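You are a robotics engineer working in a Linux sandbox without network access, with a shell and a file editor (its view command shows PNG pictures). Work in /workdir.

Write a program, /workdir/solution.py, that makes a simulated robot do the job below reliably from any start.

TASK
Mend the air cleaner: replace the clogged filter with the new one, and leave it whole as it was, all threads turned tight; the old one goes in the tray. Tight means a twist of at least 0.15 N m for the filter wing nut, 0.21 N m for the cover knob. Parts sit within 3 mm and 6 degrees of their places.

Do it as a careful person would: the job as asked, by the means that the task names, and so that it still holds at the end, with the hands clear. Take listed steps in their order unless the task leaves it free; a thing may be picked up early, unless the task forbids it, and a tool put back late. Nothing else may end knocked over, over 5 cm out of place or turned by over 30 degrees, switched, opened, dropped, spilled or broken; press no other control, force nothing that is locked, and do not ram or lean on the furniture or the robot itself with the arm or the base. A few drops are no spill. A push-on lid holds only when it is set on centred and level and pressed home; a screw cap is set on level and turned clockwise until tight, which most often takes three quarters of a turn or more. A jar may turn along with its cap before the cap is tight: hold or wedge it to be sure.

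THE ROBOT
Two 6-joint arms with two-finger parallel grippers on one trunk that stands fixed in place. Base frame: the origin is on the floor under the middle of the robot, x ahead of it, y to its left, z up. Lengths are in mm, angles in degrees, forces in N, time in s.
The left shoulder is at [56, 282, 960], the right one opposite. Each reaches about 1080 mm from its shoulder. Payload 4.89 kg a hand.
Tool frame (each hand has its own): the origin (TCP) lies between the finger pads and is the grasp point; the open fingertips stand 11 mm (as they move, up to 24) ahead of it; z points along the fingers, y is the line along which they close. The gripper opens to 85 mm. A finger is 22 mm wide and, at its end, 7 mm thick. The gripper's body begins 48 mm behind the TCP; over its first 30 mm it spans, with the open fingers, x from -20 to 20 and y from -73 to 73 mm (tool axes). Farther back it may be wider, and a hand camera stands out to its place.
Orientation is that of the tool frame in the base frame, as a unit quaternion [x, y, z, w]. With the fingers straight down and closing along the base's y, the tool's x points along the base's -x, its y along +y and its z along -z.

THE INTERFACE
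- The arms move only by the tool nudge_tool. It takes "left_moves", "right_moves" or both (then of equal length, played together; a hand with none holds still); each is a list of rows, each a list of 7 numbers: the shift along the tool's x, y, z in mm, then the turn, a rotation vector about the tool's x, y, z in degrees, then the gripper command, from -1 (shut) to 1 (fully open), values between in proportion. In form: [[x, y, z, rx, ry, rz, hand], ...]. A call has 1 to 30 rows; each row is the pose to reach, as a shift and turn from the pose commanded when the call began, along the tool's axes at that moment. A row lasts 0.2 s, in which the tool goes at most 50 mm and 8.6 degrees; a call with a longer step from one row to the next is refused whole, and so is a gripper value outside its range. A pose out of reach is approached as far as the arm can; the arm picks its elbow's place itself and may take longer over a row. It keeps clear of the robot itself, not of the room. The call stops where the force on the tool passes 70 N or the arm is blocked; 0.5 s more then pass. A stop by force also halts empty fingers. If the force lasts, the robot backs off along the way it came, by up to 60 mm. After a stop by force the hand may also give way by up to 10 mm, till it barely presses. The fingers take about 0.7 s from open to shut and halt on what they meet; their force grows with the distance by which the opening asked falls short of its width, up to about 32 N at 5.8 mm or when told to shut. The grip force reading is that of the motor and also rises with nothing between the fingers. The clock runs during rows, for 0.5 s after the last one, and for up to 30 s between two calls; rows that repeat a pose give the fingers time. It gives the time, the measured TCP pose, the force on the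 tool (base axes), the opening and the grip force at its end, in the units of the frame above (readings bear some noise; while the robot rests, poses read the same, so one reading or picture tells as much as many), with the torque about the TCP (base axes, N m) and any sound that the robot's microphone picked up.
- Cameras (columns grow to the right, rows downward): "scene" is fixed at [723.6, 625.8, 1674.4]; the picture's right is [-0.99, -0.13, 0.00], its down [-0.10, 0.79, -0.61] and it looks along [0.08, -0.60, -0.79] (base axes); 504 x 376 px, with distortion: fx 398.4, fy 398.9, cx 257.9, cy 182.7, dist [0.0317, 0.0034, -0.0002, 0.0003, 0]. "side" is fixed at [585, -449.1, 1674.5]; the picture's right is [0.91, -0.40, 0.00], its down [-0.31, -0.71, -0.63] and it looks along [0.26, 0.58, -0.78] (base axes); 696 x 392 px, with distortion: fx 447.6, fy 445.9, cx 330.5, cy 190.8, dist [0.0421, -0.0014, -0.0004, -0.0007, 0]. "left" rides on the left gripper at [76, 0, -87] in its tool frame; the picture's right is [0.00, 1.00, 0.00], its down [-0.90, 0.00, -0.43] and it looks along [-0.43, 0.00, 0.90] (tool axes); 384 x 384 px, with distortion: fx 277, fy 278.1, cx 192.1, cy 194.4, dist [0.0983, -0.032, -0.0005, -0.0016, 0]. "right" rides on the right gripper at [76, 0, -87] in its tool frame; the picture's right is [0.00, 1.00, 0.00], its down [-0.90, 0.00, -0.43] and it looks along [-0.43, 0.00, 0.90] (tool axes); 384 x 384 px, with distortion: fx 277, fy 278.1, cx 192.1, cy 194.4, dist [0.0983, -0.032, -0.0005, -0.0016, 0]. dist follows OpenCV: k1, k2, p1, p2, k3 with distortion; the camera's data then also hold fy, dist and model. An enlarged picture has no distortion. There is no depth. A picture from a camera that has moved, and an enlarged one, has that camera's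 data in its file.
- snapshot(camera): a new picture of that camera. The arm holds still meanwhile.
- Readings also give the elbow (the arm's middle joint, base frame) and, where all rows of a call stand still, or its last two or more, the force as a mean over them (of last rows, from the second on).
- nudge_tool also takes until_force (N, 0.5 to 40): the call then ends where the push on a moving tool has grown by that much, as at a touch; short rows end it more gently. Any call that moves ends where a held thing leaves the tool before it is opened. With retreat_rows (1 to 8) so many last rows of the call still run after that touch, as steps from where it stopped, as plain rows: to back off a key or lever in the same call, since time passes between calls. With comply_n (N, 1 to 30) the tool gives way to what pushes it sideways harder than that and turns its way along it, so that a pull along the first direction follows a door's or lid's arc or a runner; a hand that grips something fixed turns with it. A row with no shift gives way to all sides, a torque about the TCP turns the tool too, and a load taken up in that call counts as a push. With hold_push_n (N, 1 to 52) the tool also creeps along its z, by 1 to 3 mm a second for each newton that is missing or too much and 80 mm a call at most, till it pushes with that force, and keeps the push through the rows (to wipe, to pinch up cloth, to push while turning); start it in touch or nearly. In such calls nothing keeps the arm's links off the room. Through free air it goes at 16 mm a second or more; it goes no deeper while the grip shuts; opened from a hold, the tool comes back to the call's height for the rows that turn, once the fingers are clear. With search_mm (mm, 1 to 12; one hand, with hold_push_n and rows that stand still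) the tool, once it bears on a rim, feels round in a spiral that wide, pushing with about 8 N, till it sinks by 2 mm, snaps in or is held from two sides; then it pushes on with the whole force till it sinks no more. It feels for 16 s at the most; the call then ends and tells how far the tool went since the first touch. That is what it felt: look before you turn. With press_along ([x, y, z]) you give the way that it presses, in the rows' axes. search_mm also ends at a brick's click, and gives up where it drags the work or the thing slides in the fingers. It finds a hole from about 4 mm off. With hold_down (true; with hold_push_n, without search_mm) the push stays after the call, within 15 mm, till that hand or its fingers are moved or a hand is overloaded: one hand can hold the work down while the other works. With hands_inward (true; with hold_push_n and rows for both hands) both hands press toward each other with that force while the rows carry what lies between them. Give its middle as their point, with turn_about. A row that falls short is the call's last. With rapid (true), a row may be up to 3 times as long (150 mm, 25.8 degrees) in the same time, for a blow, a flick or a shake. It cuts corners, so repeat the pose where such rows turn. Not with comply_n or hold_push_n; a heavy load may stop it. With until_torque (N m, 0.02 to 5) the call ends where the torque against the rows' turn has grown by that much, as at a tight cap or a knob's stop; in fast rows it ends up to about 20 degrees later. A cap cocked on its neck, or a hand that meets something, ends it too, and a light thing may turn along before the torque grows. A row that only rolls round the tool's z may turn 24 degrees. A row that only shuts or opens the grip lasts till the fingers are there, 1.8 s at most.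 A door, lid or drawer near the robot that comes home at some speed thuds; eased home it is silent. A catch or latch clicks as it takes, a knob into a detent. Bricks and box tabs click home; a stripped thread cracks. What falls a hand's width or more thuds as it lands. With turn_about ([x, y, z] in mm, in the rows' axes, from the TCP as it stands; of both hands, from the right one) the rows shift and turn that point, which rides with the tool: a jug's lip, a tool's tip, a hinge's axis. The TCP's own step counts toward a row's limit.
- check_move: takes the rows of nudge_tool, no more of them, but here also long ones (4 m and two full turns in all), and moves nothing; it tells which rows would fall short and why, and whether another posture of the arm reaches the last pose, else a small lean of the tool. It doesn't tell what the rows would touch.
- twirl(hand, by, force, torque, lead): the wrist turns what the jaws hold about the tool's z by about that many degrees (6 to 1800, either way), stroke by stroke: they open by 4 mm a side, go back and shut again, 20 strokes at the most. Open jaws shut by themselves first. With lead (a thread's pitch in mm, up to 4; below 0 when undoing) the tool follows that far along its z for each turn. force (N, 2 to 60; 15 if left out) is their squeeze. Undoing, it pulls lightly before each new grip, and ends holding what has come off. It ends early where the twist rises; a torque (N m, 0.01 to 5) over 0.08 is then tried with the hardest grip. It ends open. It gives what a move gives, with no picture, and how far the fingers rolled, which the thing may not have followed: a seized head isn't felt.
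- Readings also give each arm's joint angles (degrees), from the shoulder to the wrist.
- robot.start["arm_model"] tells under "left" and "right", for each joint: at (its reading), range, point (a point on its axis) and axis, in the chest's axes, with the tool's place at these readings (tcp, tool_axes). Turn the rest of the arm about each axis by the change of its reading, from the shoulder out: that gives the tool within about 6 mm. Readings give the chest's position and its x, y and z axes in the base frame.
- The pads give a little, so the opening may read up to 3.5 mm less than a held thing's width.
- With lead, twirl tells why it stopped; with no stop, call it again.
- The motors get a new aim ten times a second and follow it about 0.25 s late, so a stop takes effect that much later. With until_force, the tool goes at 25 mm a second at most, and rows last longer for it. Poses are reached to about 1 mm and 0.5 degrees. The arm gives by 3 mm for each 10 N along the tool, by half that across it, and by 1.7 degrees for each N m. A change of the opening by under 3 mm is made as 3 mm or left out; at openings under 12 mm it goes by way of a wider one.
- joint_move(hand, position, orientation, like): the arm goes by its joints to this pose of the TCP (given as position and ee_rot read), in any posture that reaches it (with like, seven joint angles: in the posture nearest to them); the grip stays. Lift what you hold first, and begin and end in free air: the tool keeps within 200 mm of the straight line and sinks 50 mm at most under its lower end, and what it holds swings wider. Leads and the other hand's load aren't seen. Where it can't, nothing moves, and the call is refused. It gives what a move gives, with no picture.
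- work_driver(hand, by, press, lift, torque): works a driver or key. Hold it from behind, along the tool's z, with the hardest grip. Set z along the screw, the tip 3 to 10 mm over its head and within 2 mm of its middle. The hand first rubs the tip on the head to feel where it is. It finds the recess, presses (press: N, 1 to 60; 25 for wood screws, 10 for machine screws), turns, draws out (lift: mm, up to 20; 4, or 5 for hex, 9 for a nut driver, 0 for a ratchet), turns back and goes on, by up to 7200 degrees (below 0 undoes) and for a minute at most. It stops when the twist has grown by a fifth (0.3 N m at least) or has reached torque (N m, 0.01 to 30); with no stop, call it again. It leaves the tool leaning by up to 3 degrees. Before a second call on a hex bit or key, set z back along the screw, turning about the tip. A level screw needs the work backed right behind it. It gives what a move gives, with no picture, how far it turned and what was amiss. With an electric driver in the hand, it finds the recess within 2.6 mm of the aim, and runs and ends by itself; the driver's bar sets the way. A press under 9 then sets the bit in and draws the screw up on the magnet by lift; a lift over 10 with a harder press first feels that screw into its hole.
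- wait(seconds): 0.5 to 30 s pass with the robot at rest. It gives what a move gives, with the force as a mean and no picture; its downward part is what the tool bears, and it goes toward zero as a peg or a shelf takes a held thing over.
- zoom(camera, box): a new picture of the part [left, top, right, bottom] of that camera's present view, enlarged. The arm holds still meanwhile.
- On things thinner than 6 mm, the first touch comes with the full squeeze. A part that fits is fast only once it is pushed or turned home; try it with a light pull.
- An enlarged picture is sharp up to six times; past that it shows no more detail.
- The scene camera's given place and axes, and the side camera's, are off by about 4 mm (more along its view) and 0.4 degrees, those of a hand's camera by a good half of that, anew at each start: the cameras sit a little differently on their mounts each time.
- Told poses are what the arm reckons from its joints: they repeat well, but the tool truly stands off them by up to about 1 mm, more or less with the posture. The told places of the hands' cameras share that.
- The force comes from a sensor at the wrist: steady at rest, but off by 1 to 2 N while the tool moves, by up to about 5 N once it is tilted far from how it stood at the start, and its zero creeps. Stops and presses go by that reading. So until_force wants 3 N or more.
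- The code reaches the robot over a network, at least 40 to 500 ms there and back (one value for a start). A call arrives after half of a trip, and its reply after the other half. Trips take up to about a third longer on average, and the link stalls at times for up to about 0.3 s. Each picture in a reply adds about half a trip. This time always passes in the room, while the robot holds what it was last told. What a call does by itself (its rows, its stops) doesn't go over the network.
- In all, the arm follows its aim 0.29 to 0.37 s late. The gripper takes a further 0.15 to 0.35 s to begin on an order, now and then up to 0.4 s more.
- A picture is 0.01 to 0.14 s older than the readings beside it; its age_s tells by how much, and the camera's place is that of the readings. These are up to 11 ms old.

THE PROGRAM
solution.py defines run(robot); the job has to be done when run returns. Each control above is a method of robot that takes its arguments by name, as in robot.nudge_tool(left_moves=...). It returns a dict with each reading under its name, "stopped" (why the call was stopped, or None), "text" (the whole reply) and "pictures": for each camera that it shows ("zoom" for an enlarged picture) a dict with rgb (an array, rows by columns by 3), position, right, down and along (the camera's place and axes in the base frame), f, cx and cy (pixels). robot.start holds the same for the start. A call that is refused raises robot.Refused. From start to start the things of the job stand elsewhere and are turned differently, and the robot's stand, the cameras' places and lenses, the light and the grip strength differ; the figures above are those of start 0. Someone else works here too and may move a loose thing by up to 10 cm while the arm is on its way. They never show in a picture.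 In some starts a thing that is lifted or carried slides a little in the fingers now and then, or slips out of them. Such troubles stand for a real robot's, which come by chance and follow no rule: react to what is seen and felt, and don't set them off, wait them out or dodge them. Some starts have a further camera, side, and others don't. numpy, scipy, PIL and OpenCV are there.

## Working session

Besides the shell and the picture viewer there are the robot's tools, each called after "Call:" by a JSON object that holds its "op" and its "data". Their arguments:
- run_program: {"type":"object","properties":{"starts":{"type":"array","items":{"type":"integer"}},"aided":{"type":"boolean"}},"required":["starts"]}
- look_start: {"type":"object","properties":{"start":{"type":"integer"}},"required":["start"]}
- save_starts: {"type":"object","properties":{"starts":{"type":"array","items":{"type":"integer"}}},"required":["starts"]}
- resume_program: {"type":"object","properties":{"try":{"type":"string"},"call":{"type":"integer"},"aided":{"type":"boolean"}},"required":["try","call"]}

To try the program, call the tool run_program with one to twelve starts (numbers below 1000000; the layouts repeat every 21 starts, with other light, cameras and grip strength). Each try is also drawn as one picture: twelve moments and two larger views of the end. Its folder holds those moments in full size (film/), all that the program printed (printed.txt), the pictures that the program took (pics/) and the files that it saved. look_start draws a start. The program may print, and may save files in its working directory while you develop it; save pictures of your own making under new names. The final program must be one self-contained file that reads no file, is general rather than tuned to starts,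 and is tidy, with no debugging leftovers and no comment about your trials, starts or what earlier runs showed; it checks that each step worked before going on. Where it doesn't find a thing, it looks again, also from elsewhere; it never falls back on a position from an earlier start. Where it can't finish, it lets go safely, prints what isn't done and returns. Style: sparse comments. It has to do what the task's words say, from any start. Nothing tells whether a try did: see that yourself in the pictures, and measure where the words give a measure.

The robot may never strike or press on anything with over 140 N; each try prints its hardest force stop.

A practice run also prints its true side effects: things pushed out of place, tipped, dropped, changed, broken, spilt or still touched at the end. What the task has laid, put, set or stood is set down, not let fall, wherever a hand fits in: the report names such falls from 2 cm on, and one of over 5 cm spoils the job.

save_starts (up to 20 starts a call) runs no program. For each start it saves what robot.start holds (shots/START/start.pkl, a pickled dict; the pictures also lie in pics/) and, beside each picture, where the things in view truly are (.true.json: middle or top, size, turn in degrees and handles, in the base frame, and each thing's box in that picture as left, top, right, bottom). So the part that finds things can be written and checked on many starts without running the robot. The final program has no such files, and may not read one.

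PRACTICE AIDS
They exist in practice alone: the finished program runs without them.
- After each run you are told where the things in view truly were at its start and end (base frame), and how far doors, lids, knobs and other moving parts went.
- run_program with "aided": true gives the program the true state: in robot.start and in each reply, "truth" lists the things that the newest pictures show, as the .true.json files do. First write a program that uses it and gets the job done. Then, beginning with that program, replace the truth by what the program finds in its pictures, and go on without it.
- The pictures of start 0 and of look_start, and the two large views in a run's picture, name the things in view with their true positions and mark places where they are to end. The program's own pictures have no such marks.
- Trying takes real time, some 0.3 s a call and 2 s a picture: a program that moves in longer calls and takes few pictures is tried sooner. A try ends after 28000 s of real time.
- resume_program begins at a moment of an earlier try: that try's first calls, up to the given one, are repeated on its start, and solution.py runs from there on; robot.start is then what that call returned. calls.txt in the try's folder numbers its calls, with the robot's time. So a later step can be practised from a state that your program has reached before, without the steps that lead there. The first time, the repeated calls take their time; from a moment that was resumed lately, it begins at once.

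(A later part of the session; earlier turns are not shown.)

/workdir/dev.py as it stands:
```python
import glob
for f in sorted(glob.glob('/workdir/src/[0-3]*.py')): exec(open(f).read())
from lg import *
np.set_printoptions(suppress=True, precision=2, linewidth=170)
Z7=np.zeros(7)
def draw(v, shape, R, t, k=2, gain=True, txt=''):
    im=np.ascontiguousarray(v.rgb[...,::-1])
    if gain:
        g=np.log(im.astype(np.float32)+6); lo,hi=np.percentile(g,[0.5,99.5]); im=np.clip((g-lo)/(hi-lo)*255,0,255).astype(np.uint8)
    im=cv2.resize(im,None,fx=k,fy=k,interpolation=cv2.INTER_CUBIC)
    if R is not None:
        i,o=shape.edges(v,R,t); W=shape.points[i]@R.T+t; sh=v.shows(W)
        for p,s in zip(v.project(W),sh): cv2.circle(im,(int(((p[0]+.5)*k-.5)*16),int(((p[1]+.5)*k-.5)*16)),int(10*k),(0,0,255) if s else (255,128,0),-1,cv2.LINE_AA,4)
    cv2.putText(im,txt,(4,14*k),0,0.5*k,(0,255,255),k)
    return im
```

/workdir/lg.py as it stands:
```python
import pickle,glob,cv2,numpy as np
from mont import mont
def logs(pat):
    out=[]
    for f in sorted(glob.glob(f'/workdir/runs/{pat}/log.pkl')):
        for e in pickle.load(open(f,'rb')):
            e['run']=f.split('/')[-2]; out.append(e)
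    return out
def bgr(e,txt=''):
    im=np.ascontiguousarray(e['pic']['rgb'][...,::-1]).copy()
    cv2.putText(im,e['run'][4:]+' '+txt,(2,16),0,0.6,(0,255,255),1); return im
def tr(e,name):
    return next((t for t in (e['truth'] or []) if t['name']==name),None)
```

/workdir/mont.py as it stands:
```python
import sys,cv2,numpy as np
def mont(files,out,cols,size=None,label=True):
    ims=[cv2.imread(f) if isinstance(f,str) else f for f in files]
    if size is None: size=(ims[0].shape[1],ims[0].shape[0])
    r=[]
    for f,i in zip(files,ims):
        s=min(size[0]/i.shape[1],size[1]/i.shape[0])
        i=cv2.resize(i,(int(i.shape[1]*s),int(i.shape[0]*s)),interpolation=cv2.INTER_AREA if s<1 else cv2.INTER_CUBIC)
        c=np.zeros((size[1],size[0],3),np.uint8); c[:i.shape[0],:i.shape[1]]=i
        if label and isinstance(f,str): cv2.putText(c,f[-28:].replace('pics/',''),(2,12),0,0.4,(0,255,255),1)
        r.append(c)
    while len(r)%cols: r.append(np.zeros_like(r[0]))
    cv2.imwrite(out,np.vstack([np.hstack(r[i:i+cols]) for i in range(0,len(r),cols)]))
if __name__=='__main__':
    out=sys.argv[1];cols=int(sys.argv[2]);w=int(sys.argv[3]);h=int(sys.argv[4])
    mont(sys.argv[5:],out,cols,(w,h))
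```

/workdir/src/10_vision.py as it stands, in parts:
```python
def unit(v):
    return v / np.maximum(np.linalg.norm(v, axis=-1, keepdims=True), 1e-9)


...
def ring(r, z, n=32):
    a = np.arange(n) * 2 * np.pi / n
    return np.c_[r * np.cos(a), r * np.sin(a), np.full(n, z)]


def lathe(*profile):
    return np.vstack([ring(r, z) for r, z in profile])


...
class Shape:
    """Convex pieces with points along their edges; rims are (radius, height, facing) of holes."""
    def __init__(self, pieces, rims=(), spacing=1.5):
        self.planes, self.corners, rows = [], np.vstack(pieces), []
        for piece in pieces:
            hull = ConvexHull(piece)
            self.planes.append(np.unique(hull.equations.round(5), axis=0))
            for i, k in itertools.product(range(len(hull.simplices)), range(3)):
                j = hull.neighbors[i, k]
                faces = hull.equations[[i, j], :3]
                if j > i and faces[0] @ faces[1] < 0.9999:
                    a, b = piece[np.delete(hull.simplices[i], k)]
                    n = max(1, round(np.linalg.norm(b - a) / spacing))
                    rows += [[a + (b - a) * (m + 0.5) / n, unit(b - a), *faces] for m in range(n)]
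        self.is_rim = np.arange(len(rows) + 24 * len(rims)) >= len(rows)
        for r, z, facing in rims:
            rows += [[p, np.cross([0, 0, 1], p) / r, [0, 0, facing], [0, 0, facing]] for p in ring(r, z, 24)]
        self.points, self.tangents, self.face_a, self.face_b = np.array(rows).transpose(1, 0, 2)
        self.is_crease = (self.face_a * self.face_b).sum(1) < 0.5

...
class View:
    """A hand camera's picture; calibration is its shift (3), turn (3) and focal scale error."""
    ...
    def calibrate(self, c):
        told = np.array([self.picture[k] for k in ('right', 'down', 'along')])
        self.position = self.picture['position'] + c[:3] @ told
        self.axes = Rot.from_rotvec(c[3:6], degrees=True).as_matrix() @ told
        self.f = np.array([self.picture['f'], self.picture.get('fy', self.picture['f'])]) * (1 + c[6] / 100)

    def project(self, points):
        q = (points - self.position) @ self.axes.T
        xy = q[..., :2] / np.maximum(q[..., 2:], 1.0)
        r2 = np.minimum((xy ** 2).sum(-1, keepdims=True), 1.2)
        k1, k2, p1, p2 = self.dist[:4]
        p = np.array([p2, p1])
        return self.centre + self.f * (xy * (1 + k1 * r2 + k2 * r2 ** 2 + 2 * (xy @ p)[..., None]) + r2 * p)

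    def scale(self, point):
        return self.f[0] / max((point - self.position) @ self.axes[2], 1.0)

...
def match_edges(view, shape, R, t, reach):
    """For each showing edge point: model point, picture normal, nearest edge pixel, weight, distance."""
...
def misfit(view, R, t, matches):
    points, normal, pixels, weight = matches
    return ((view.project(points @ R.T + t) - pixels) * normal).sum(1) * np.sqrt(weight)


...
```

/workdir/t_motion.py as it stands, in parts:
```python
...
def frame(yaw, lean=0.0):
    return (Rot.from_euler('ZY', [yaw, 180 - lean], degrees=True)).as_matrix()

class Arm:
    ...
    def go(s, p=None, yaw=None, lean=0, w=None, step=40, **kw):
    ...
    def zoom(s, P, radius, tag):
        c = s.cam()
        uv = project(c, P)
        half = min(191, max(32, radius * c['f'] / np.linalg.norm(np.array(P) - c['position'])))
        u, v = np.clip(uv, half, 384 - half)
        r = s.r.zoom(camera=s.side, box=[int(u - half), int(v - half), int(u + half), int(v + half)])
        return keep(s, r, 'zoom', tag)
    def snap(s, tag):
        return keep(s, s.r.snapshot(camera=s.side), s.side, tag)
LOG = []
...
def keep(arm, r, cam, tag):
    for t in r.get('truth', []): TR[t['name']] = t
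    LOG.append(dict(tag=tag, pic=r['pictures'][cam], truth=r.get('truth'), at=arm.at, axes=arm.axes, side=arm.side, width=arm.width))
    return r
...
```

View /workdir/v/a.png

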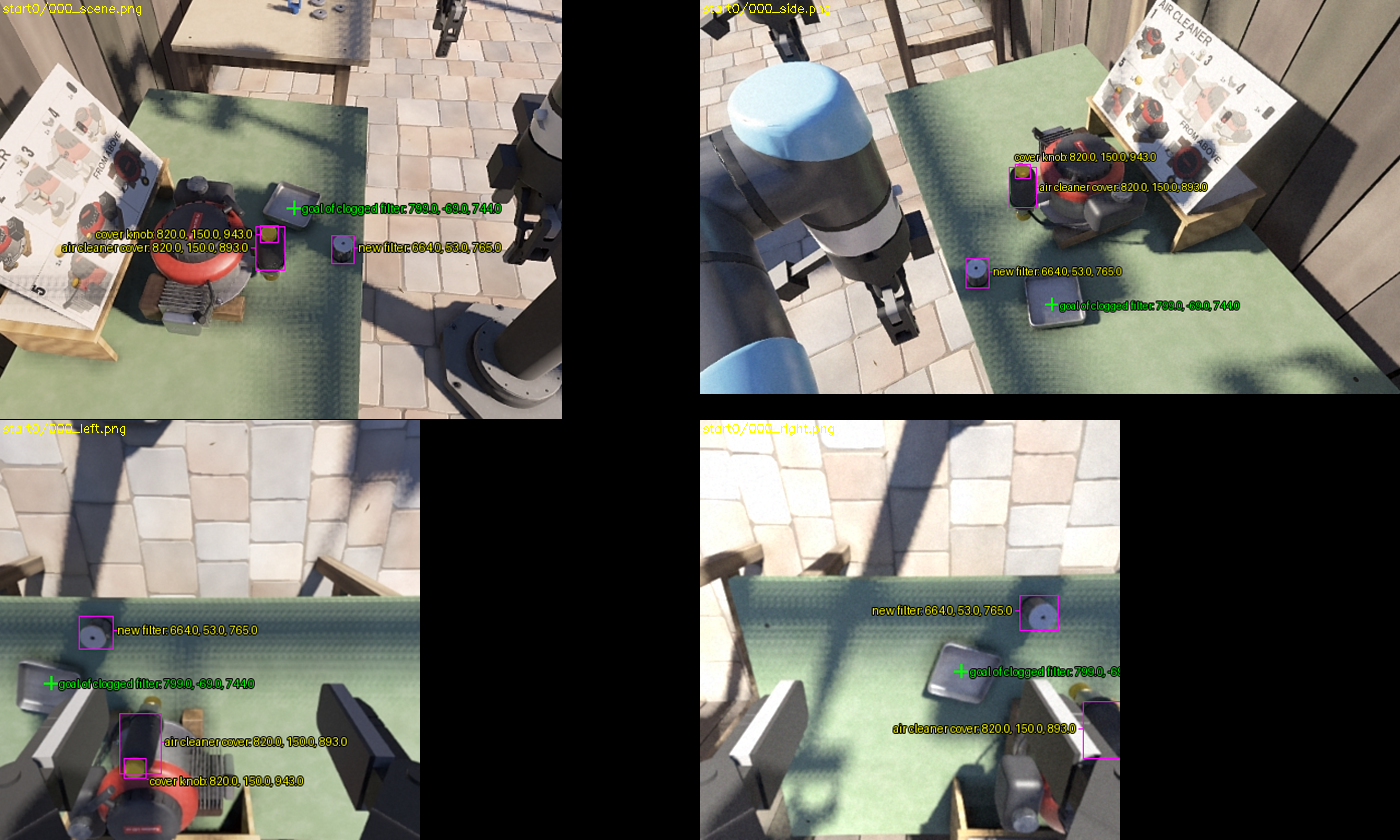

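```bash
cd /workdir && grep -l search_mm runs/*/calls.txt; python3 - <<'E'
import pickle,numpy as np
np.set_printoptions(suppress=True,precision=2,linewidth=170)
d=pickle.load(open('/workdir/shots/0/start.pkl','rb'))
m=d['arm_model']
for s in m:
    print(s, m[s] if not isinstance(m[s],dict) else '')
    if isinstance(m[s],dict):
        for k,v in m[s].items():
            if isinstance(v,list) and isinstance(v[0],dict):
                for j in v: print('  ',j)
            else: print(' ',k,v)
from lg import *
import collections
L=logs('01[45]*')
print(collections.Counter(e['tag'] for e in L))
E
cat runs/015_start5/calls.txt | head -20
```

```text
left 
  at [1.61, -7.0, 0.0, 85.93, 78.92, 90.01, 1.63]
  range [[-170.0, 170.0], [-95.0, 112.0], [0.0, 0.0], [2.0, 164.0], [-66.0, 273.0], [-170.0, 170.0], [-175.0, 175.0]]
  point [[60.0, 420.0, 0.0], [56.1, 282.1, 0.0], [56.1, 282.1, 0.0], [8.0, 414.5, 421.8], [392.6, 403.6, 497.1], [389.0, 276.7, 497.1], [489.0, 273.9, 397.1]]
  axis [[0.0, 0.0, -1.0], [0.0281, 0.9996, 0.0], [0.0, 0.0, 0.0], [0.0281, 0.9996, 0.0], [-0.0281, -0.9996, 0.0], [0.9996, -0.0281, -0.0002], [0.0001, -0.0001, 1.0]]
  slides [False, False, False, False, False, False, False]
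  tcp [488.9, 273.9, 255.0]
  tool_axes [[-1.0, -0.0004, 0.0001], [-0.0004, 1.0, 0.0001], [-0.0001, 0.0001, -1.0]]
right 
  at [12.93, 3.65, 0.0, 79.07, 82.73, 90.0, 12.95]
  range [[-170.0, 170.0], [-95.0, 112.0], [0.0, 0.0], [2.0, 164.0], [-66.0, 273.0], [-170.0, 170.0], [-175.0, 175.0]]
  point [[60.0, -420.0, 0.0], [29.1, -285.5, 0.0], [29.1, -285.5, 0.0], [84.8, -407.1, 424.1], [463.8, -320.1, 473.8], [435.3, -196.4, 473.8], [532.8, -174.0, 373.9]]
  axis [[0.0, 0.0, 1.0], [-0.2237, 0.9746, 0.0], [0.0, 0.0, 0.0], [-0.2237, 0.9746, 0.0], [0.2237, -0.9746, 0.0], [-0.9746, -0.2237, -0.0003], [0.0003, 0.0001, -1.0]]
  slides [False, False, False, False, False, False, False]
  tcp [532.9, -174.0, 231.8]
  tool_axes [[-1.0, 0.0003, -0.0003], [0.0003, 1.0, 0.0001], [0.0003, 0.0001, -1.0]]
Counter({'knob': 72, 'hover nut': 59, 'hover knob': 58, 'hover cover': 54, 'hand knob': 35, 'hand nut': 34, 'hand cover': 33, 'filter': 30, 'hand filter': 28, 'above nut': 25, 'around nut': 25, 'knob far': 24, 'survey': 24, 'stud nut': 24, 'parts': 24, 'above knob': 23, 'around knob': 23, 'high knob': 23, 'high nut': 23, 'above cover': 22, 'around cover': 22, 'high cover': 22, 'over': 12, 'table': 12, 'lift knob': 12, 'stud cover': 12, 'lift cover': 12, 'lift nut': 12, 'lift old': 12, 'hand old': 12, 'hover old': 12, 'miss': 4, 'miss nut': 2, 'lost cover': 2, 'lost nut': 1})
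1 1.8 s nudge_tool
2 2.1 s snapshot
3 4.3 s nudge_tool
4 4.6 s snapshot
5 7.2 s nudge_tool
6 9.0 s nudge_tool
7 9.3 s zoom
8 13.5 s nudge_tool
9 13.8 s zoom
10 18.1 s nudge_tool
11 18.4 s zoom
12 22.4 s nudge_tool
13 22.7 s zoom
14 24.7 s nudge_tool
15 26.0 s nudge_tool
16 27.1 s nudge_tool
17 31.6 s nudge_tool
18 39.7 s nudge_tool
19 47.6 s nudge_tool
20 55.7 s nudge_tool
```

```bash
cd /workdir && cat > cal1.py <<'E'
from dev import *
KN=Shape([lathe((15.7,7),(15.7,16.5),(14.2,18)),lathe((8,0),(8,7.5))])
CV=Shape([lathe((29,0),(29,79),(28,81),(26,82))],[(3.7,82,1)])
FI=Shape([lathe((24,0),(24,50))],[(3.7,50,1)])
SH={'cover knob':KN,'air cleaner cover':CV,'clogged filter':FI,'new filter':FI}
def adjust(items,x,spread,reach=(3,2,1.2,.8,.5,.35,.35,.3)):
    x=first=np.array(x,float); spread=np.array(spread,float)
    for mm in reach:
        H=np.diag(spread**-2.); g=(x-first)/spread**2; Q=[]
        for v,sh,place in items:
            v.calibrate(x[:7]); R,t=place(x); sc=v.scale(t)
            m=match_edges(v,sh,R,t,max(1,mm*sc))
            def mis(y):
                v.calibrate(y[:7]); return misfit(v,*place(y),m)
            r=mis(x); J=np.stack([mis(x+.01*e)-r for e in np.eye(len(x))],1)/.01
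            tr_=1/(sc*max(mm,.5))**2
            H+=J.T@J*tr_; g+=J.T@r*tr_; Q.append((m[3].mean(),np.sqrt((r**2).sum()/m[3].sum())/sc))
        x=x-np.linalg.solve(H,g)
    return x,np.array(Q),np.sqrt(np.diag(np.linalg.inv(H)))
if __name__=='__main__':
  import glob
  for run in sorted(glob.glob('runs/015*')):
    L=logs(run.split('/')[1]); items=[]
    for e in L:
        n={'knob':'cover knob','knob far':'cover knob','hover knob':'cover knob','above knob':'cover knob','hover cover':'air cleaner cover','above cover':'air cleaner cover','hover old':'clogged filter'}.get(e['tag'])
        if not n or not tr(e,n): continue
        T=tr(e,n); t=np.array([*T['centre'][:2],T['foot_top_z'][0]])
        k={'cover knob':10,'air cleaner cover':11,'clogged filter':12}[n]
        items.append((View(e['pic'],Z7),SH[n],lambda x,t=t,k=k:(np.diag([1+x[k]/100,1+x[k]/100,1]),t+x[7:10])))
    x,Q,sd=adjust(items,np.zeros(13),[3,3,4,.5,.5,.5,3,1,1,1,3,3,3])
    print(run[9:],len(items),x,Q.mean(0))
  print(sd)
E
time python3 cal1.py
```

```text
start21 19 [-0.6   2.43 -7.14 -0.06 -0.07 -0.07  1.94 -0.7  -1.23  0.54  4.37 -0.37 -0.75] [0.63 0.29]
start22 18 [ 0.73 -0.8  -3.87  0.1  -0.26 -0.03  0.13 -1.05 -0.17  0.38  2.16 -2.4  -3.07] [0.62 0.32]
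start23 19 [-0.25 -3.93 -0.85  0.07 -0.21 -0.4  -0.4  -0.51 -0.21 -2.28  3.   -1.43 -0.94] [0.59 0.3 ]
start26 19 [-0.13 -1.64  1.53  0.14 -0.17  0.05 -0.23 -0.92  0.6   0.98  1.77 -1.69 -2.76] [0.6 0.3]
start27 19 [-0.38  0.94 -3.87 -0.03 -0.3   0.58  0.49  0.72  0.41 -1.05  4.1  -0.72 -1.19] [0.67 0.26]
start28 19 [ 0.88  0.45 -1.53  0.12 -0.23 -0.18  0.45  0.02  0.45 -0.12  4.38 -0.24 -1.2 ] [0.69 0.28]
start29 19 [-1.21 -0.06  1.77  0.24  0.08  0.26  0.55 -1.05  0.4   0.9   4.11 -1.45 -2.07] [0.66 0.29]
start31 19 [-1.29 -1.49 -2.68 -0.1  -0.02 -0.08  0.88 -0.81 -0.33 -0.25  3.66 -1.54 -2.03] [0.63 0.3 ]
start32 19 [-1.91  1.03 -1.41  0.07 -0.26 -0.42  1.33  0.13 -0.96  0.69  2.77 -1.67 -3.24] [0.63 0.29]
start37 10 [ 2.4  -0.32 -5.31  0.45  0.   -0.23  1.73  0.91 -0.1  -0.2   5.28  0.04 -0.32] [0.7  0.21]
start39 19 [ 0.75  1.5   2.81 -0.18 -0.18  0.28 -0.29  0.67 -0.79 -0.76  1.71 -1.48 -2.45] [0.63 0.3 ]
start5 18 [ 0.43 -0.51  3.09  0.04 -0.2   0.1   1.65 -0.2   0.36 -0.57  4.12 -0.82 -2.04] [0.69 0.28]
[0.1  0.42 0.93 0.03 0.03 0.06 0.22 0.04 0.04 0.93 0.21 0.16 0.25]
real	0m7.461s
user	0m7.350s
sys	0m0.232s
```

```bash
cd /workdir && python3 - <<'E'
from dev import *
L=logs('015*')
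ims=[]
for tag,runs in (('knob',['21','26','28']),('hover knob',['22','27','5']),('hand knob',['23','31']),('lift knob',['32'])):
    for r in runs:
        e=[e for e in L if e['tag']==tag and e['run']=='015_start'+r][0]
        ims.append(draw(View(e['pic'],Z7),None,None,None,1,txt=tag+r))
mont(ims,'v/a.png',3,(450,450))
E
```

```text
(no output)
```

View /workdir/v/a.png

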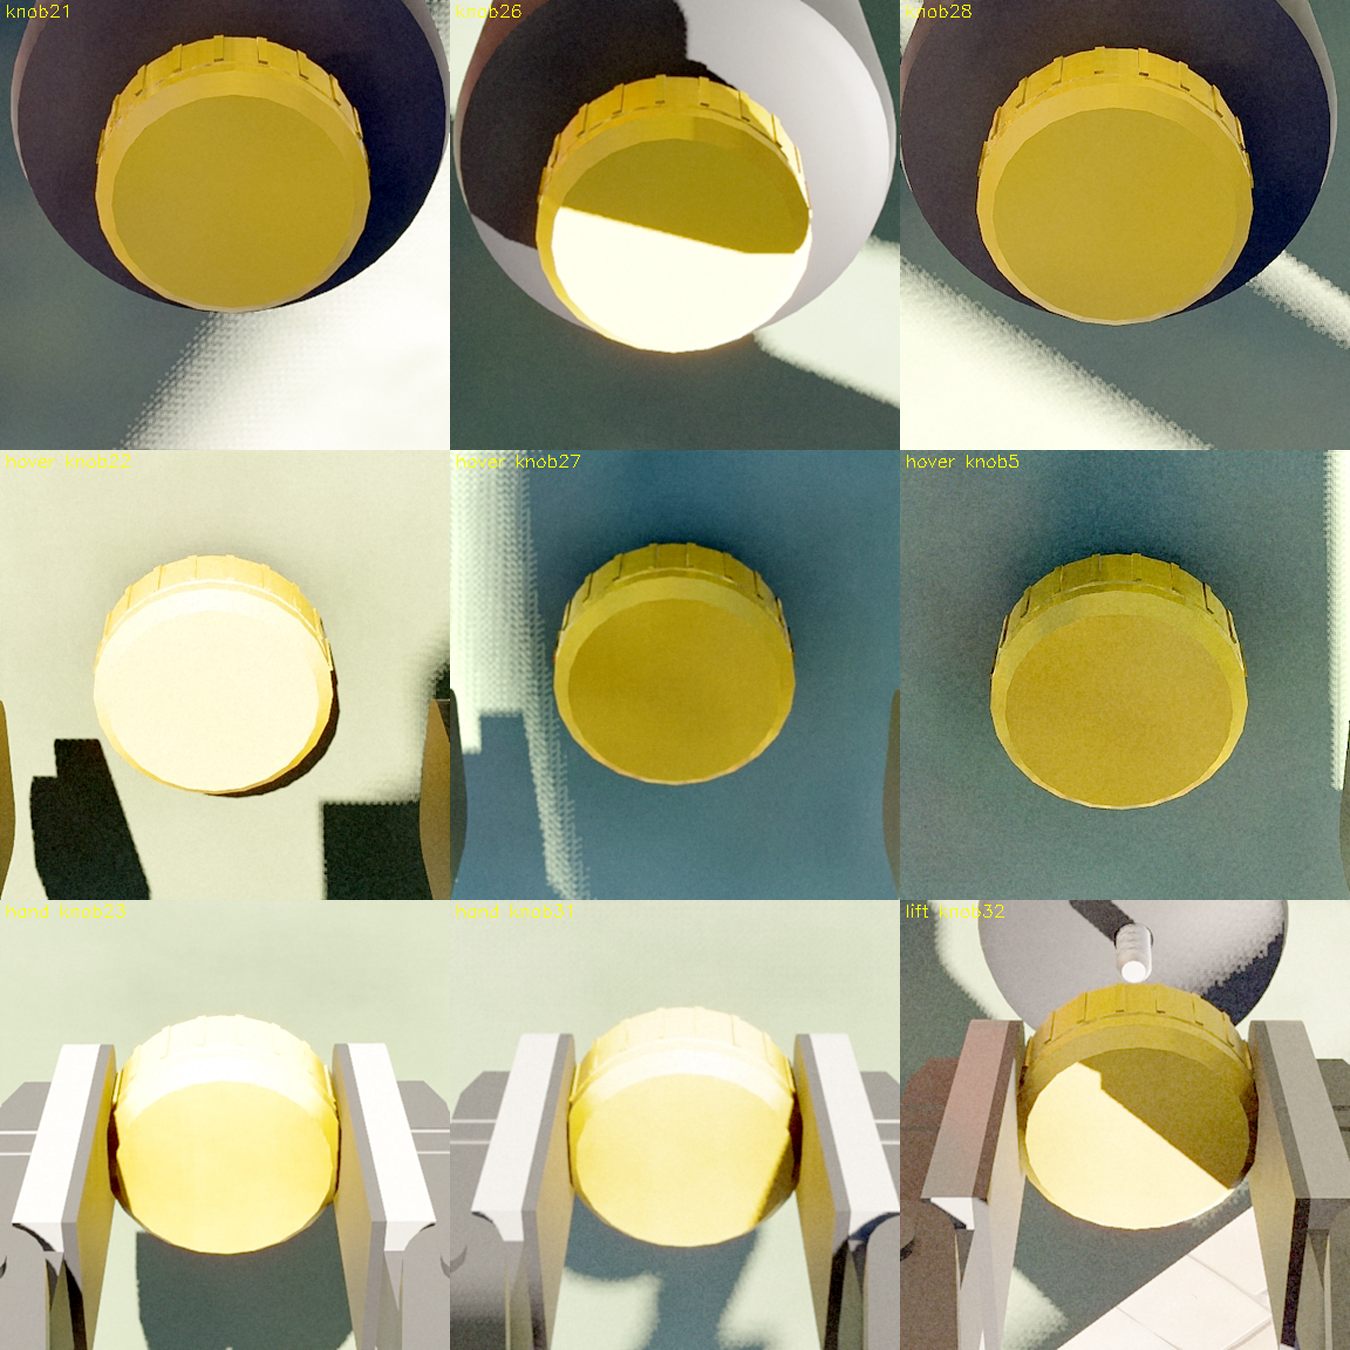

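```bash
cd /workdir && sed -i 's/\.sum(1) < 0\.5$/.sum(1) < 0.75/' src/10_vision.py && cat > cal2.py <<'E'
from dev import *
import glob,sys
PROF={'cover knob':[(16.2,7),(16,16),(14,18)],'air cleaner cover':[(29,0),(29,78),(27.8,80.8),(25,82)],'clogged filter':[(24,0),(24,49),(23,50)]}
RIM={'cover knob':[],'air cleaner cover':[(3.7,82,1)],'clogged filter':[(3.7,50,1)]}
runs=sorted(glob.glob('runs/015*')+glob.glob('runs/014*'))
items=[]
for ri,run in enumerate(runs):
    for e in logs(run.split('/')[1]):
        n={'knob':'cover knob','knob far':'cover knob','hover knob':'cover knob','above knob':'cover knob','hover cover':'air cleaner cover','above cover':'air cleaner cover','hover old':'clogged filter','stud cover':'air cleaner cover','filter':'new filter'}.get(e['tag'])
        if not n or not tr(e,n) or (run[5:8]=='014' and e['tag']=='filter'): continue
        T=tr(e,n); t=np.array([*T['centre'][:2],T['foot_top_z'][0]])
        items.append((ri,View(e['pic'],Z7),n,t,e['tag'] in('knob','knob far','stud cover')))
X=np.zeros((len(runs),13)); SP=np.array([2,2,4,.25,.25,.25,1,1,1,1,.5,.5,.2])
for mm in (3,2,1.2,.8,.5,.35,.3,.3,.25,.25):
    SH={n:Shape([lathe(*p)]+([lathe((8,0),(8,7.5))] if 'knob' in n else []),RIM[n]) for n,p in PROF.items()}
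    off={};k=0
    for n in PROF: off[n]=k;k+=2*len(PROF[n])
    N=X.size+k; H=np.zeros((N,N)); g=np.zeros(N)
    H[np.arange(X.size),np.arange(X.size)]=np.tile(SP**-2.,len(runs)); g[:X.size]=(X/SP**2).ravel()
    for n in PROF:
        for j in range(len(PROF[n])):
            a=X.size+off[n]+2*j; H[a,a]=1; H[a+1,a+1]=1e4 if j==len(PROF[n])-1 else 1
    Q={}
    for ri,v,n,t,ax in items:
        x=X[ri]; v.calibrate(x[:7]); sc=v.scale(t); T=lambda x:t+x[7:10]+(0 if ax else x[10:13])
        m=match_edges(v,SH[n],np.eye(3),T(x),max(1,mm*sc)); P=m[0]
        def mis(y,P=P):
            v.calibrate(y[:7]); return misfit(v,np.eye(3),T(y),(P,*m[1:]))
        r=mis(x); J=[(mis(x+.01*e)-r)/.01 for e in np.eye(13)]
        rad=np.c_[unit(P[:,:2]),0*P[:,0]]; zs=[p[1] for p in PROF[n]]; big=np.hypot(P[:,0],P[:,1])>10
        for j in range(len(zs)):
            w=(np.interp(P[:,2],zs,np.eye(len(zs))[j])*big)[:,None]
            J+= [(mis(x,P+.01*w*rad)-r)/.01,(mis(x,P+.01*w*[0,0,1])-r)/.01]
        J=np.array(J).T; idx=np.r_[ri*13+np.arange(13),X.size+off[n]+np.arange(2*len(zs))]
        w=1/(sc*max(mm,.5))**2
        H[np.ix_(idx,idx)]+=J.T@J*w; g[idx]+=J.T@r*w; Q.setdefault(n,[]).append((m[3].mean(),np.sqrt((r**2).sum()/m[3].sum())/sc))
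    d=-np.linalg.solve(H,g); X+=d[:X.size].reshape(X.shape)
    if mm<1:
        for n in PROF: PROF[n]=[tuple(np.round(np.array(p)+d[X.size+off[n]+2*j:][:2],2).tolist()) for j,p in enumerate(PROF[n])]
    print(mm,{n:np.mean(q,0) for n,q in Q.items()})
print(PROF)
for r,x in zip(runs,X): print(r[5:],x)
print(X.mean(0),X.std(0))
pickle.dump({r[5:]:x for r,x in zip(runs,X)},open('cal.pkl','wb'))
E
time python3 cal2.py
```

```text
3 {'cover knob': array([0.81, 1.44]), 'air cleaner cover': array([0.71, 1.68]), 'clogged filter': array([0.79, 1.47])}
2 {'cover knob': array([0.82, 0.87]), 'air cleaner cover': array([0.79, 0.77]), 'clogged filter': array([0.85, 0.75])}
1.2 {'cover knob': array([0.78, 0.52]), 'air cleaner cover': array([0.74, 0.55]), 'clogged filter': array([0.81, 0.55])}
0.8 {'cover knob': array([0.74, 0.39]), 'air cleaner cover': array([0.66, 0.51]), 'clogged filter': array([0.75, 0.43])}
0.5 {'cover knob': array([0.74, 0.29]), 'air cleaner cover': array([0.67, 0.36]), 'clogged filter': array([0.66, 0.33])}
0.35 {'cover knob': array([0.69, 0.25]), 'air cleaner cover': array([0.62, 0.31]), 'clogged filter': array([0.55, 0.28])}
0.3 {'cover knob': array([0.66, 0.24]), 'air cleaner cover': array([0.61, 0.3 ]), 'clogged filter': array([0.5 , 0.25])}
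0.3 {'cover knob': array([0.66, 0.24]), 'air cleaner cover': array([0.61, 0.3 ]), 'clogged filter': array([0.5 , 0.25])}
0.25 {'cover knob': array([0.62, 0.23]), 'air cleaner cover': array([0.61, 0.3 ]), 'clogged filter': array([0.45, 0.22])}
0.25 {'cover knob': array([0.62, 0.23]), 'air cleaner cover': array([0.61, 0.3 ]), 'clogged filter': array([0.44, 0.22])}
{'cover knob': [(16.5, 5.75), (16.36, 15.3), (14.15, 18.03)], 'air cleaner cover': [(29.44, -0.41), (29.08, 75.0), (27.23, 80.47), (25.0, 82.0)], 'clogged filter': [(23.64, -1.38), (23.66, 49.05), (23.21, 49.94)]}
014_start10 [ 2.58 -1.08 -5.04  0.11 -0.1  -0.   -0.1   0.68  0.79 -0.14  0.    0.    0.  ]
014_start12 [-0.61  1.33  0.53  0.07 -0.31  0.16 -0.33  0.26 -1.22 -0.12  0.    0.    0.  ]
014_start13 [ 0.68 -0.92 -3.31 -0.22  0.15 -0.11  0.95 -0.15 -0.66 -0.12  0.    0.    0.  ]
014_start14 [-1.31  0.2  -0.97 -0.24  0.17 -0.04  0.16 -0.21 -1.67 -0.02  0.    0.    0.  ]
014_start15 [-1.21 -2.48  0.32 -0.14  0.02 -0.02  0.8   0.52 -1.24  0.27  0.    0.    0.  ]
014_start2 [ 1.08 -1.44  5.84  0.06 -0.07 -0.08  0.85  0.9   0.58  0.51  0.    0.    0.  ]
014_start3 [-0.75 -1.18 -0.84  0.06 -0.07  0.02  0.23  0.06  0.79  0.1   0.    0.    0.  ]
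014_start4 [ 0.44  0.61  0.02 -0.33  0.07 -0.01  1.34 -0.7   0.7  -0.06  0.    0.    0.  ]
014_start5 [ 0.77 -0.56  3.73 -0.09 -0.12  0.03  0.57 -0.03  0.15  0.31  0.    0.    0.  ]
014_start6 [-2.06  0.69 -5.2  -0.09 -0.23  0.1   0.52 -0.24  0.53 -0.34  0.    0.    0.  ]
014_start7 [-0.28  0.4  -1.8   0.03 -0.08  0.03 -0.05 -0.54  0.15 -0.14  0.    0.    0.  ]
014_start8 [-0.03 -0.24  6.86 -0.04  0.15 -0.11  0.88  0.83 -0.02  0.42  0.    0.    0.  ]
015_start21 [-0.12  2.14 -5.64 -0.21  0.04 -0.25  1.74 -0.73 -1.39  0.16  0.15  0.24  0.12]
015_start22 [ 0.89 -1.31 -3.67  0.12 -0.2   0.05 -1.38 -0.96 -0.18  1.41  0.07 -0.03 -0.44]
015_start23 [-0.12 -4.93  1.06  0.08 -0.18 -0.31 -1.24 -0.47 -0.25 -3.13  0.31  0.19 -0.09]
015_start26 [ 0.49 -2.81  2.35  0.24 -0.02 -0.23 -2.09 -0.46  0.42  1.58 -0.78  0.36  0.19]
015_start27 [ 0.37  0.66 -2.11 -0.11 -0.12  0.17  0.05  0.75  0.06 -1.26  0.59  0.56 -0.3 ]
015_start28 [ 0.87  0.32  0.94 -0.04 -0.22 -0.11 -0.12 -0.01  0.45 -0.19  0.38 -0.03 -0.28]
015_start29 [-1.06 -0.45  2.98  0.21  0.1   0.15 -1.16 -0.88  0.41  1.82 -0.32  0.19  0.21]
015_start31 [-0.85 -2.2  -1.52 -0.13  0.07 -0.28 -0.27 -0.76 -0.55 -0.26  0.02  0.34 -0.03]
015_start32 [-2.16  0.27 -0.31  0.03 -0.32 -0.3   0.03  0.38 -0.89  0.76 -0.26 -0.05 -0.1 ]
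015_start37 [ 2.24  0.13 -1.24  0.22 -0.01 -0.    0.36  0.82 -0.02  0.19  0.28 -0.3  -0.18]
015_start39 [ 0.99  0.66  3.68 -0.22 -0.14 -0.04 -1.22  0.63 -0.92 -0.54  0.06  0.29 -0.42]
015_start5 [ 0.67 -0.94  6.31 -0.03 -0.16  0.04 -0.04 -0.06  0.3  -0.29 -0.05  0.12 -0.42]
[ 0.06 -0.55  0.12 -0.03 -0.07 -0.05  0.02 -0.01 -0.15  0.04  0.02  0.08 -0.07] [1.16 1.49 3.46 0.15 0.14 0.14 0.9  0.59 0.73 0.94 0.25 0.17 0.17]
real	0m18.076s
user	0m17.450s
sys	0m0.820s
```

```bash
cd /workdir && grep -h SLID runs/01[45]*/printed.txt | cut -c1-100; python3 - <<'E'
from dev import *
L=logs('015*')
ims=[]
for tag,runs in (('hover cover',['21','26']),('hand cover',['22','27']),('hover old',['23']),('hand old',['31']),('stud nut',['32','5']),('hover nut',['28','29']),('hand nut',['39','21'])):
    for r in runs:
        e=[e for e in L if e['tag']==tag and e['run']=='015_start'+r][0]
        ims.append(draw(View(e['pic'],Z7),None,None,None,1,txt=tag+r))
mont(ims,'v/a.png',4,(384,384))
E
```

```text
SLID knob hand [ 0.3 -0.1  4.2] tilt 0 w 31.6 258.2
SLID knob high [1.  0.5 4.2] tilt 1 w 31.7 341.7
SLID knob hand [0.7 0.  4.3] tilt 1 w 31.7 346.0
SLID old lift [-1.6  0.2 -6.9] tilt 1 w 47.6 270.3
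SLID old hand [-0.9  0.4 -7.6] tilt 1 w 47.6 275.0
SLID nut high [ 0.3 -0.2  0.9] tilt 2 w 17.3 305.4
SLID knob hand [ 0.3 -0.4  3.7] tilt 0 w 31.7 100.4
```

View /workdir/v/a.png

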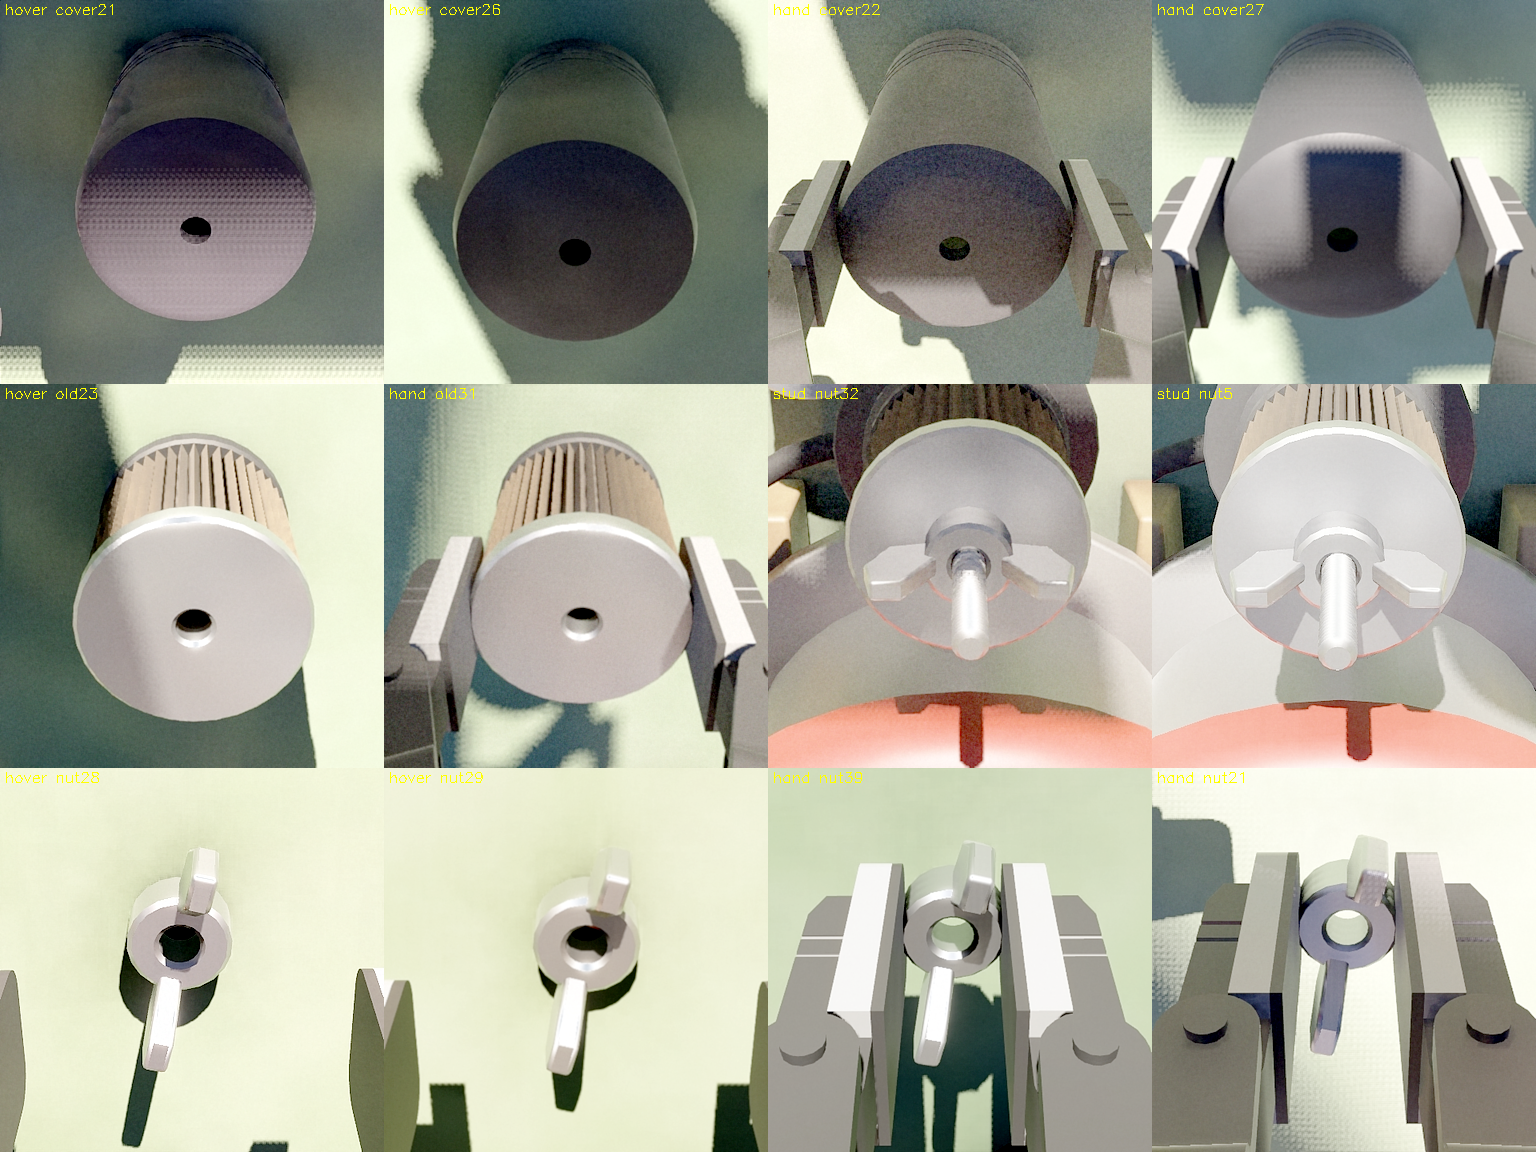

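```bash
cd /workdir && cat > eng.py <<'E'
from dev import *
CAL=pickle.load(open('cal.pkl','rb'))
ENG=[(0,0,33,845,853),(0,0,29,853,952),(0,0,24,790,845),(0,0,16,765,790),(35,0,20,795,835),(170,0,115,860,920),(170,0,88,920,950),(170,0,125,768,782),(170,0,90,740,860),
(60,85,26,740,770),(60,-85,26,740,770),(150,150,50,780,880),(150,205,45,780,880),(140,-140,50,820,920),(210,-140,50,820,920)]
def ov(e,v,K,k=2):
    im=draw(v,None,None,None,k)
    for x,y,r,z0,z1 in ENG:
        for z,c in ((z0,(255,128,0)),(z1,(0,0,255))):
            p=v.project(ring(r,z,48)+[K[0]+x,K[1]+y,0])*k
            cv2.polylines(im,[np.int32(p*16)],True,c,1,cv2.LINE_AA,4)
    return im
ims=[]
for run,tag in (('015_start21','survey'),('015_start26','parts'),('015_start23','survey'),('014_start4','table')):
    L=logs(run); K=[tr(e,'cover knob') for e in L if tr(e,'cover knob')][0]['centre']
    for e in [e for e in L if e['tag']==tag][:2]:
        if len(ims)<6 and not (tag=='parts' and e['at'][2]<950): ims.append(ov(e,View(e['pic'],CAL[run][:7]),K))
mont(ims,'v/a.png',3,(620,620))
E
python3 eng.py
```

```text
(no output)
```

View /workdir/v/a.png

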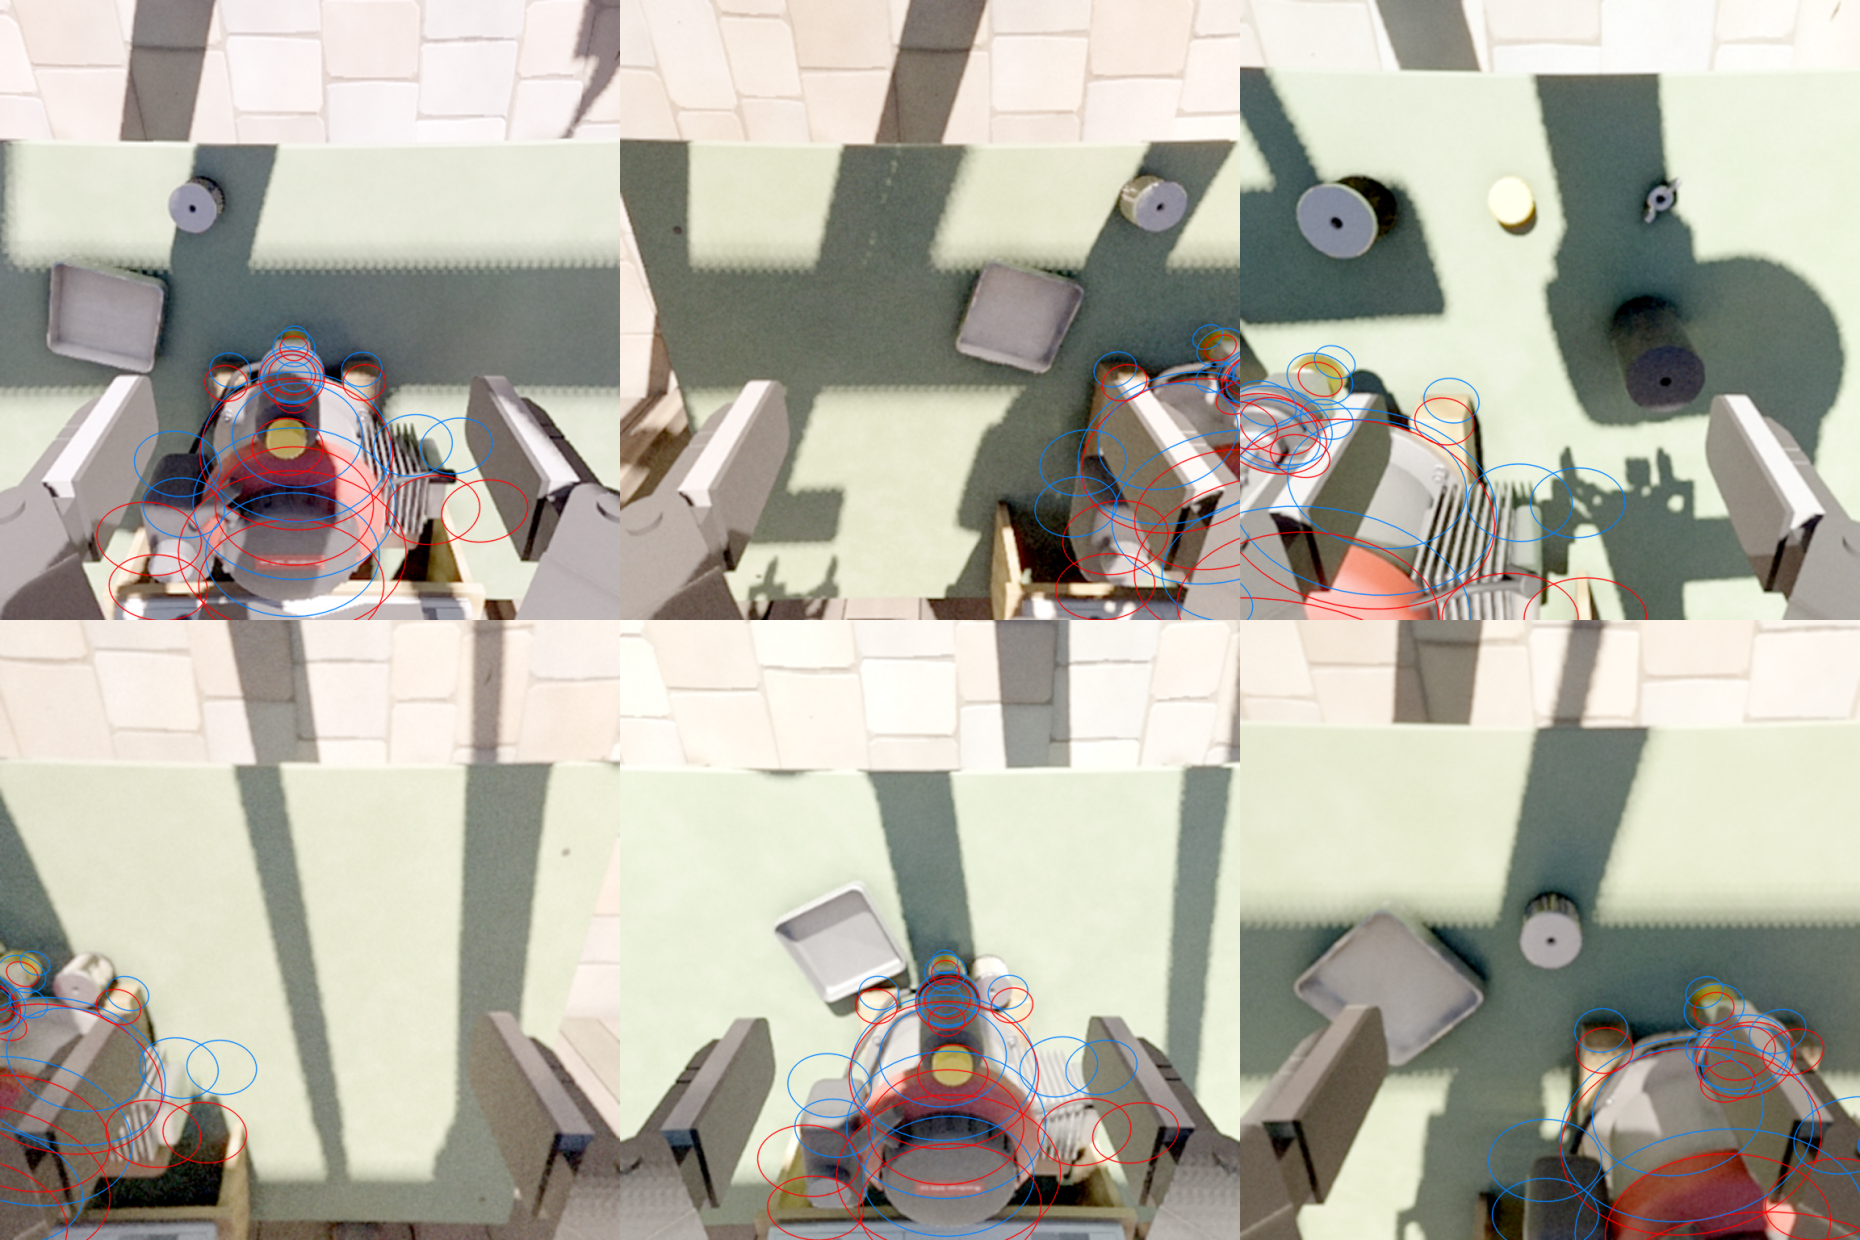

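```bash
cd /workdir && cp solution.py collect15.py && cp t_motion.py solution.py && cat >> solution.py <<'E'
def run(robot):
    A, B = Arm(robot, 'right'), Arm(robot, 'left')
    K=np.array([820,-150,830.])
    B.go([450,420,1150])
    for c in ('scene','side'):
        p=robot.start['pictures'].get(c)
        if p:
            u,v=project(p,K+[110,0,0]); r=robot.zoom(camera=c,box=[int(u-90),int(max(0,v-80)),int(u+90),int(min(v+80,370))]); keep(A,r,'zoom',c)
    A.go([640,-150,1050])
    for yaw,lean,d in ((0,30,170),(-50,30,170),(-85,30,190),(50,30,170),(85,20,190)):
        R=frame(yaw,lean); p=K+[0,0,20]-R[:,2]*d*[1.4,1.4,.5]
        A.go([*A.p[:2],1020],lean=0); A.go([*p[:2],1020],yaw); A.go(p,yaw,lean); A.snap('low'); A.zoom(K+[30,0,-20],110,'lowz')
    A.go([*A.p[:2],1050],lean=0); A.go([900,-150,1060],0); A.snap('top')
    pickle.dump(LOG, open('log.pkl', 'wb'))
E
```

```text
(no output)
```

Call:
{"op": "run_program", "data": {"starts": [2], "aided": true}}

```text
start 2: the program ran to its end; ended at 40 s after 32 calls; force stops 0; side effects: none; picture: runs/016_start2/film.png
truly, at the start (base frame, mm): new filter middle [847.0, -95.0, 765.0], turned 7.0 degrees; air cleaner cover middle [820.0, -150.0, 893.0], turned -90.0 degrees; cover knob middle [820.0, -150.0, 943.0], turned -90.0 degrees; scrap pan top [802.0, -274.0, 744.0], turned 116.0 degrees
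truly, at the end (base frame, mm): new filter middle [847.0, -95.0, 765.0], turned 7.0 degrees; air cleaner cover middle [820.0, -150.0, 893.0], turned -90.0 degrees; cover knob middle [820.0, -150.0, 943.0], turned -90.0 degrees; scrap pan top [802.0, -274.0, 744.0], turned 116.0 degrees; tray middle [802.0, -274.0, 752.0], turned 116.0 degrees; service leaflet middle [1209.0, -150.0, 1013.0], turned -90.0 degrees
SHORT [808.4 -17.5 932.3] [807.  -17.6 939.9]
SHORT [ 900. -150. 1060.] [ 878.4 -170.3 1056.7]
```

```bash
cd /workdir && python3 - <<'E'
import re
s=open('eng.py').read().split('ims=[]')[0]
exec(s)
L=logs('016*'); ims=[]
for e in L:
    if e['tag'] in('scene','side','lowz'): ims.append(ov(e,View(e['pic'],CAL['014_start2'][:7]*(e['tag']=='lowz')),[820,-150],2))
mont([ims[i] for i in (0,1,2,3,4,6)],'v/a.png',3,(600,600))
E
```

```text
(no output)
```

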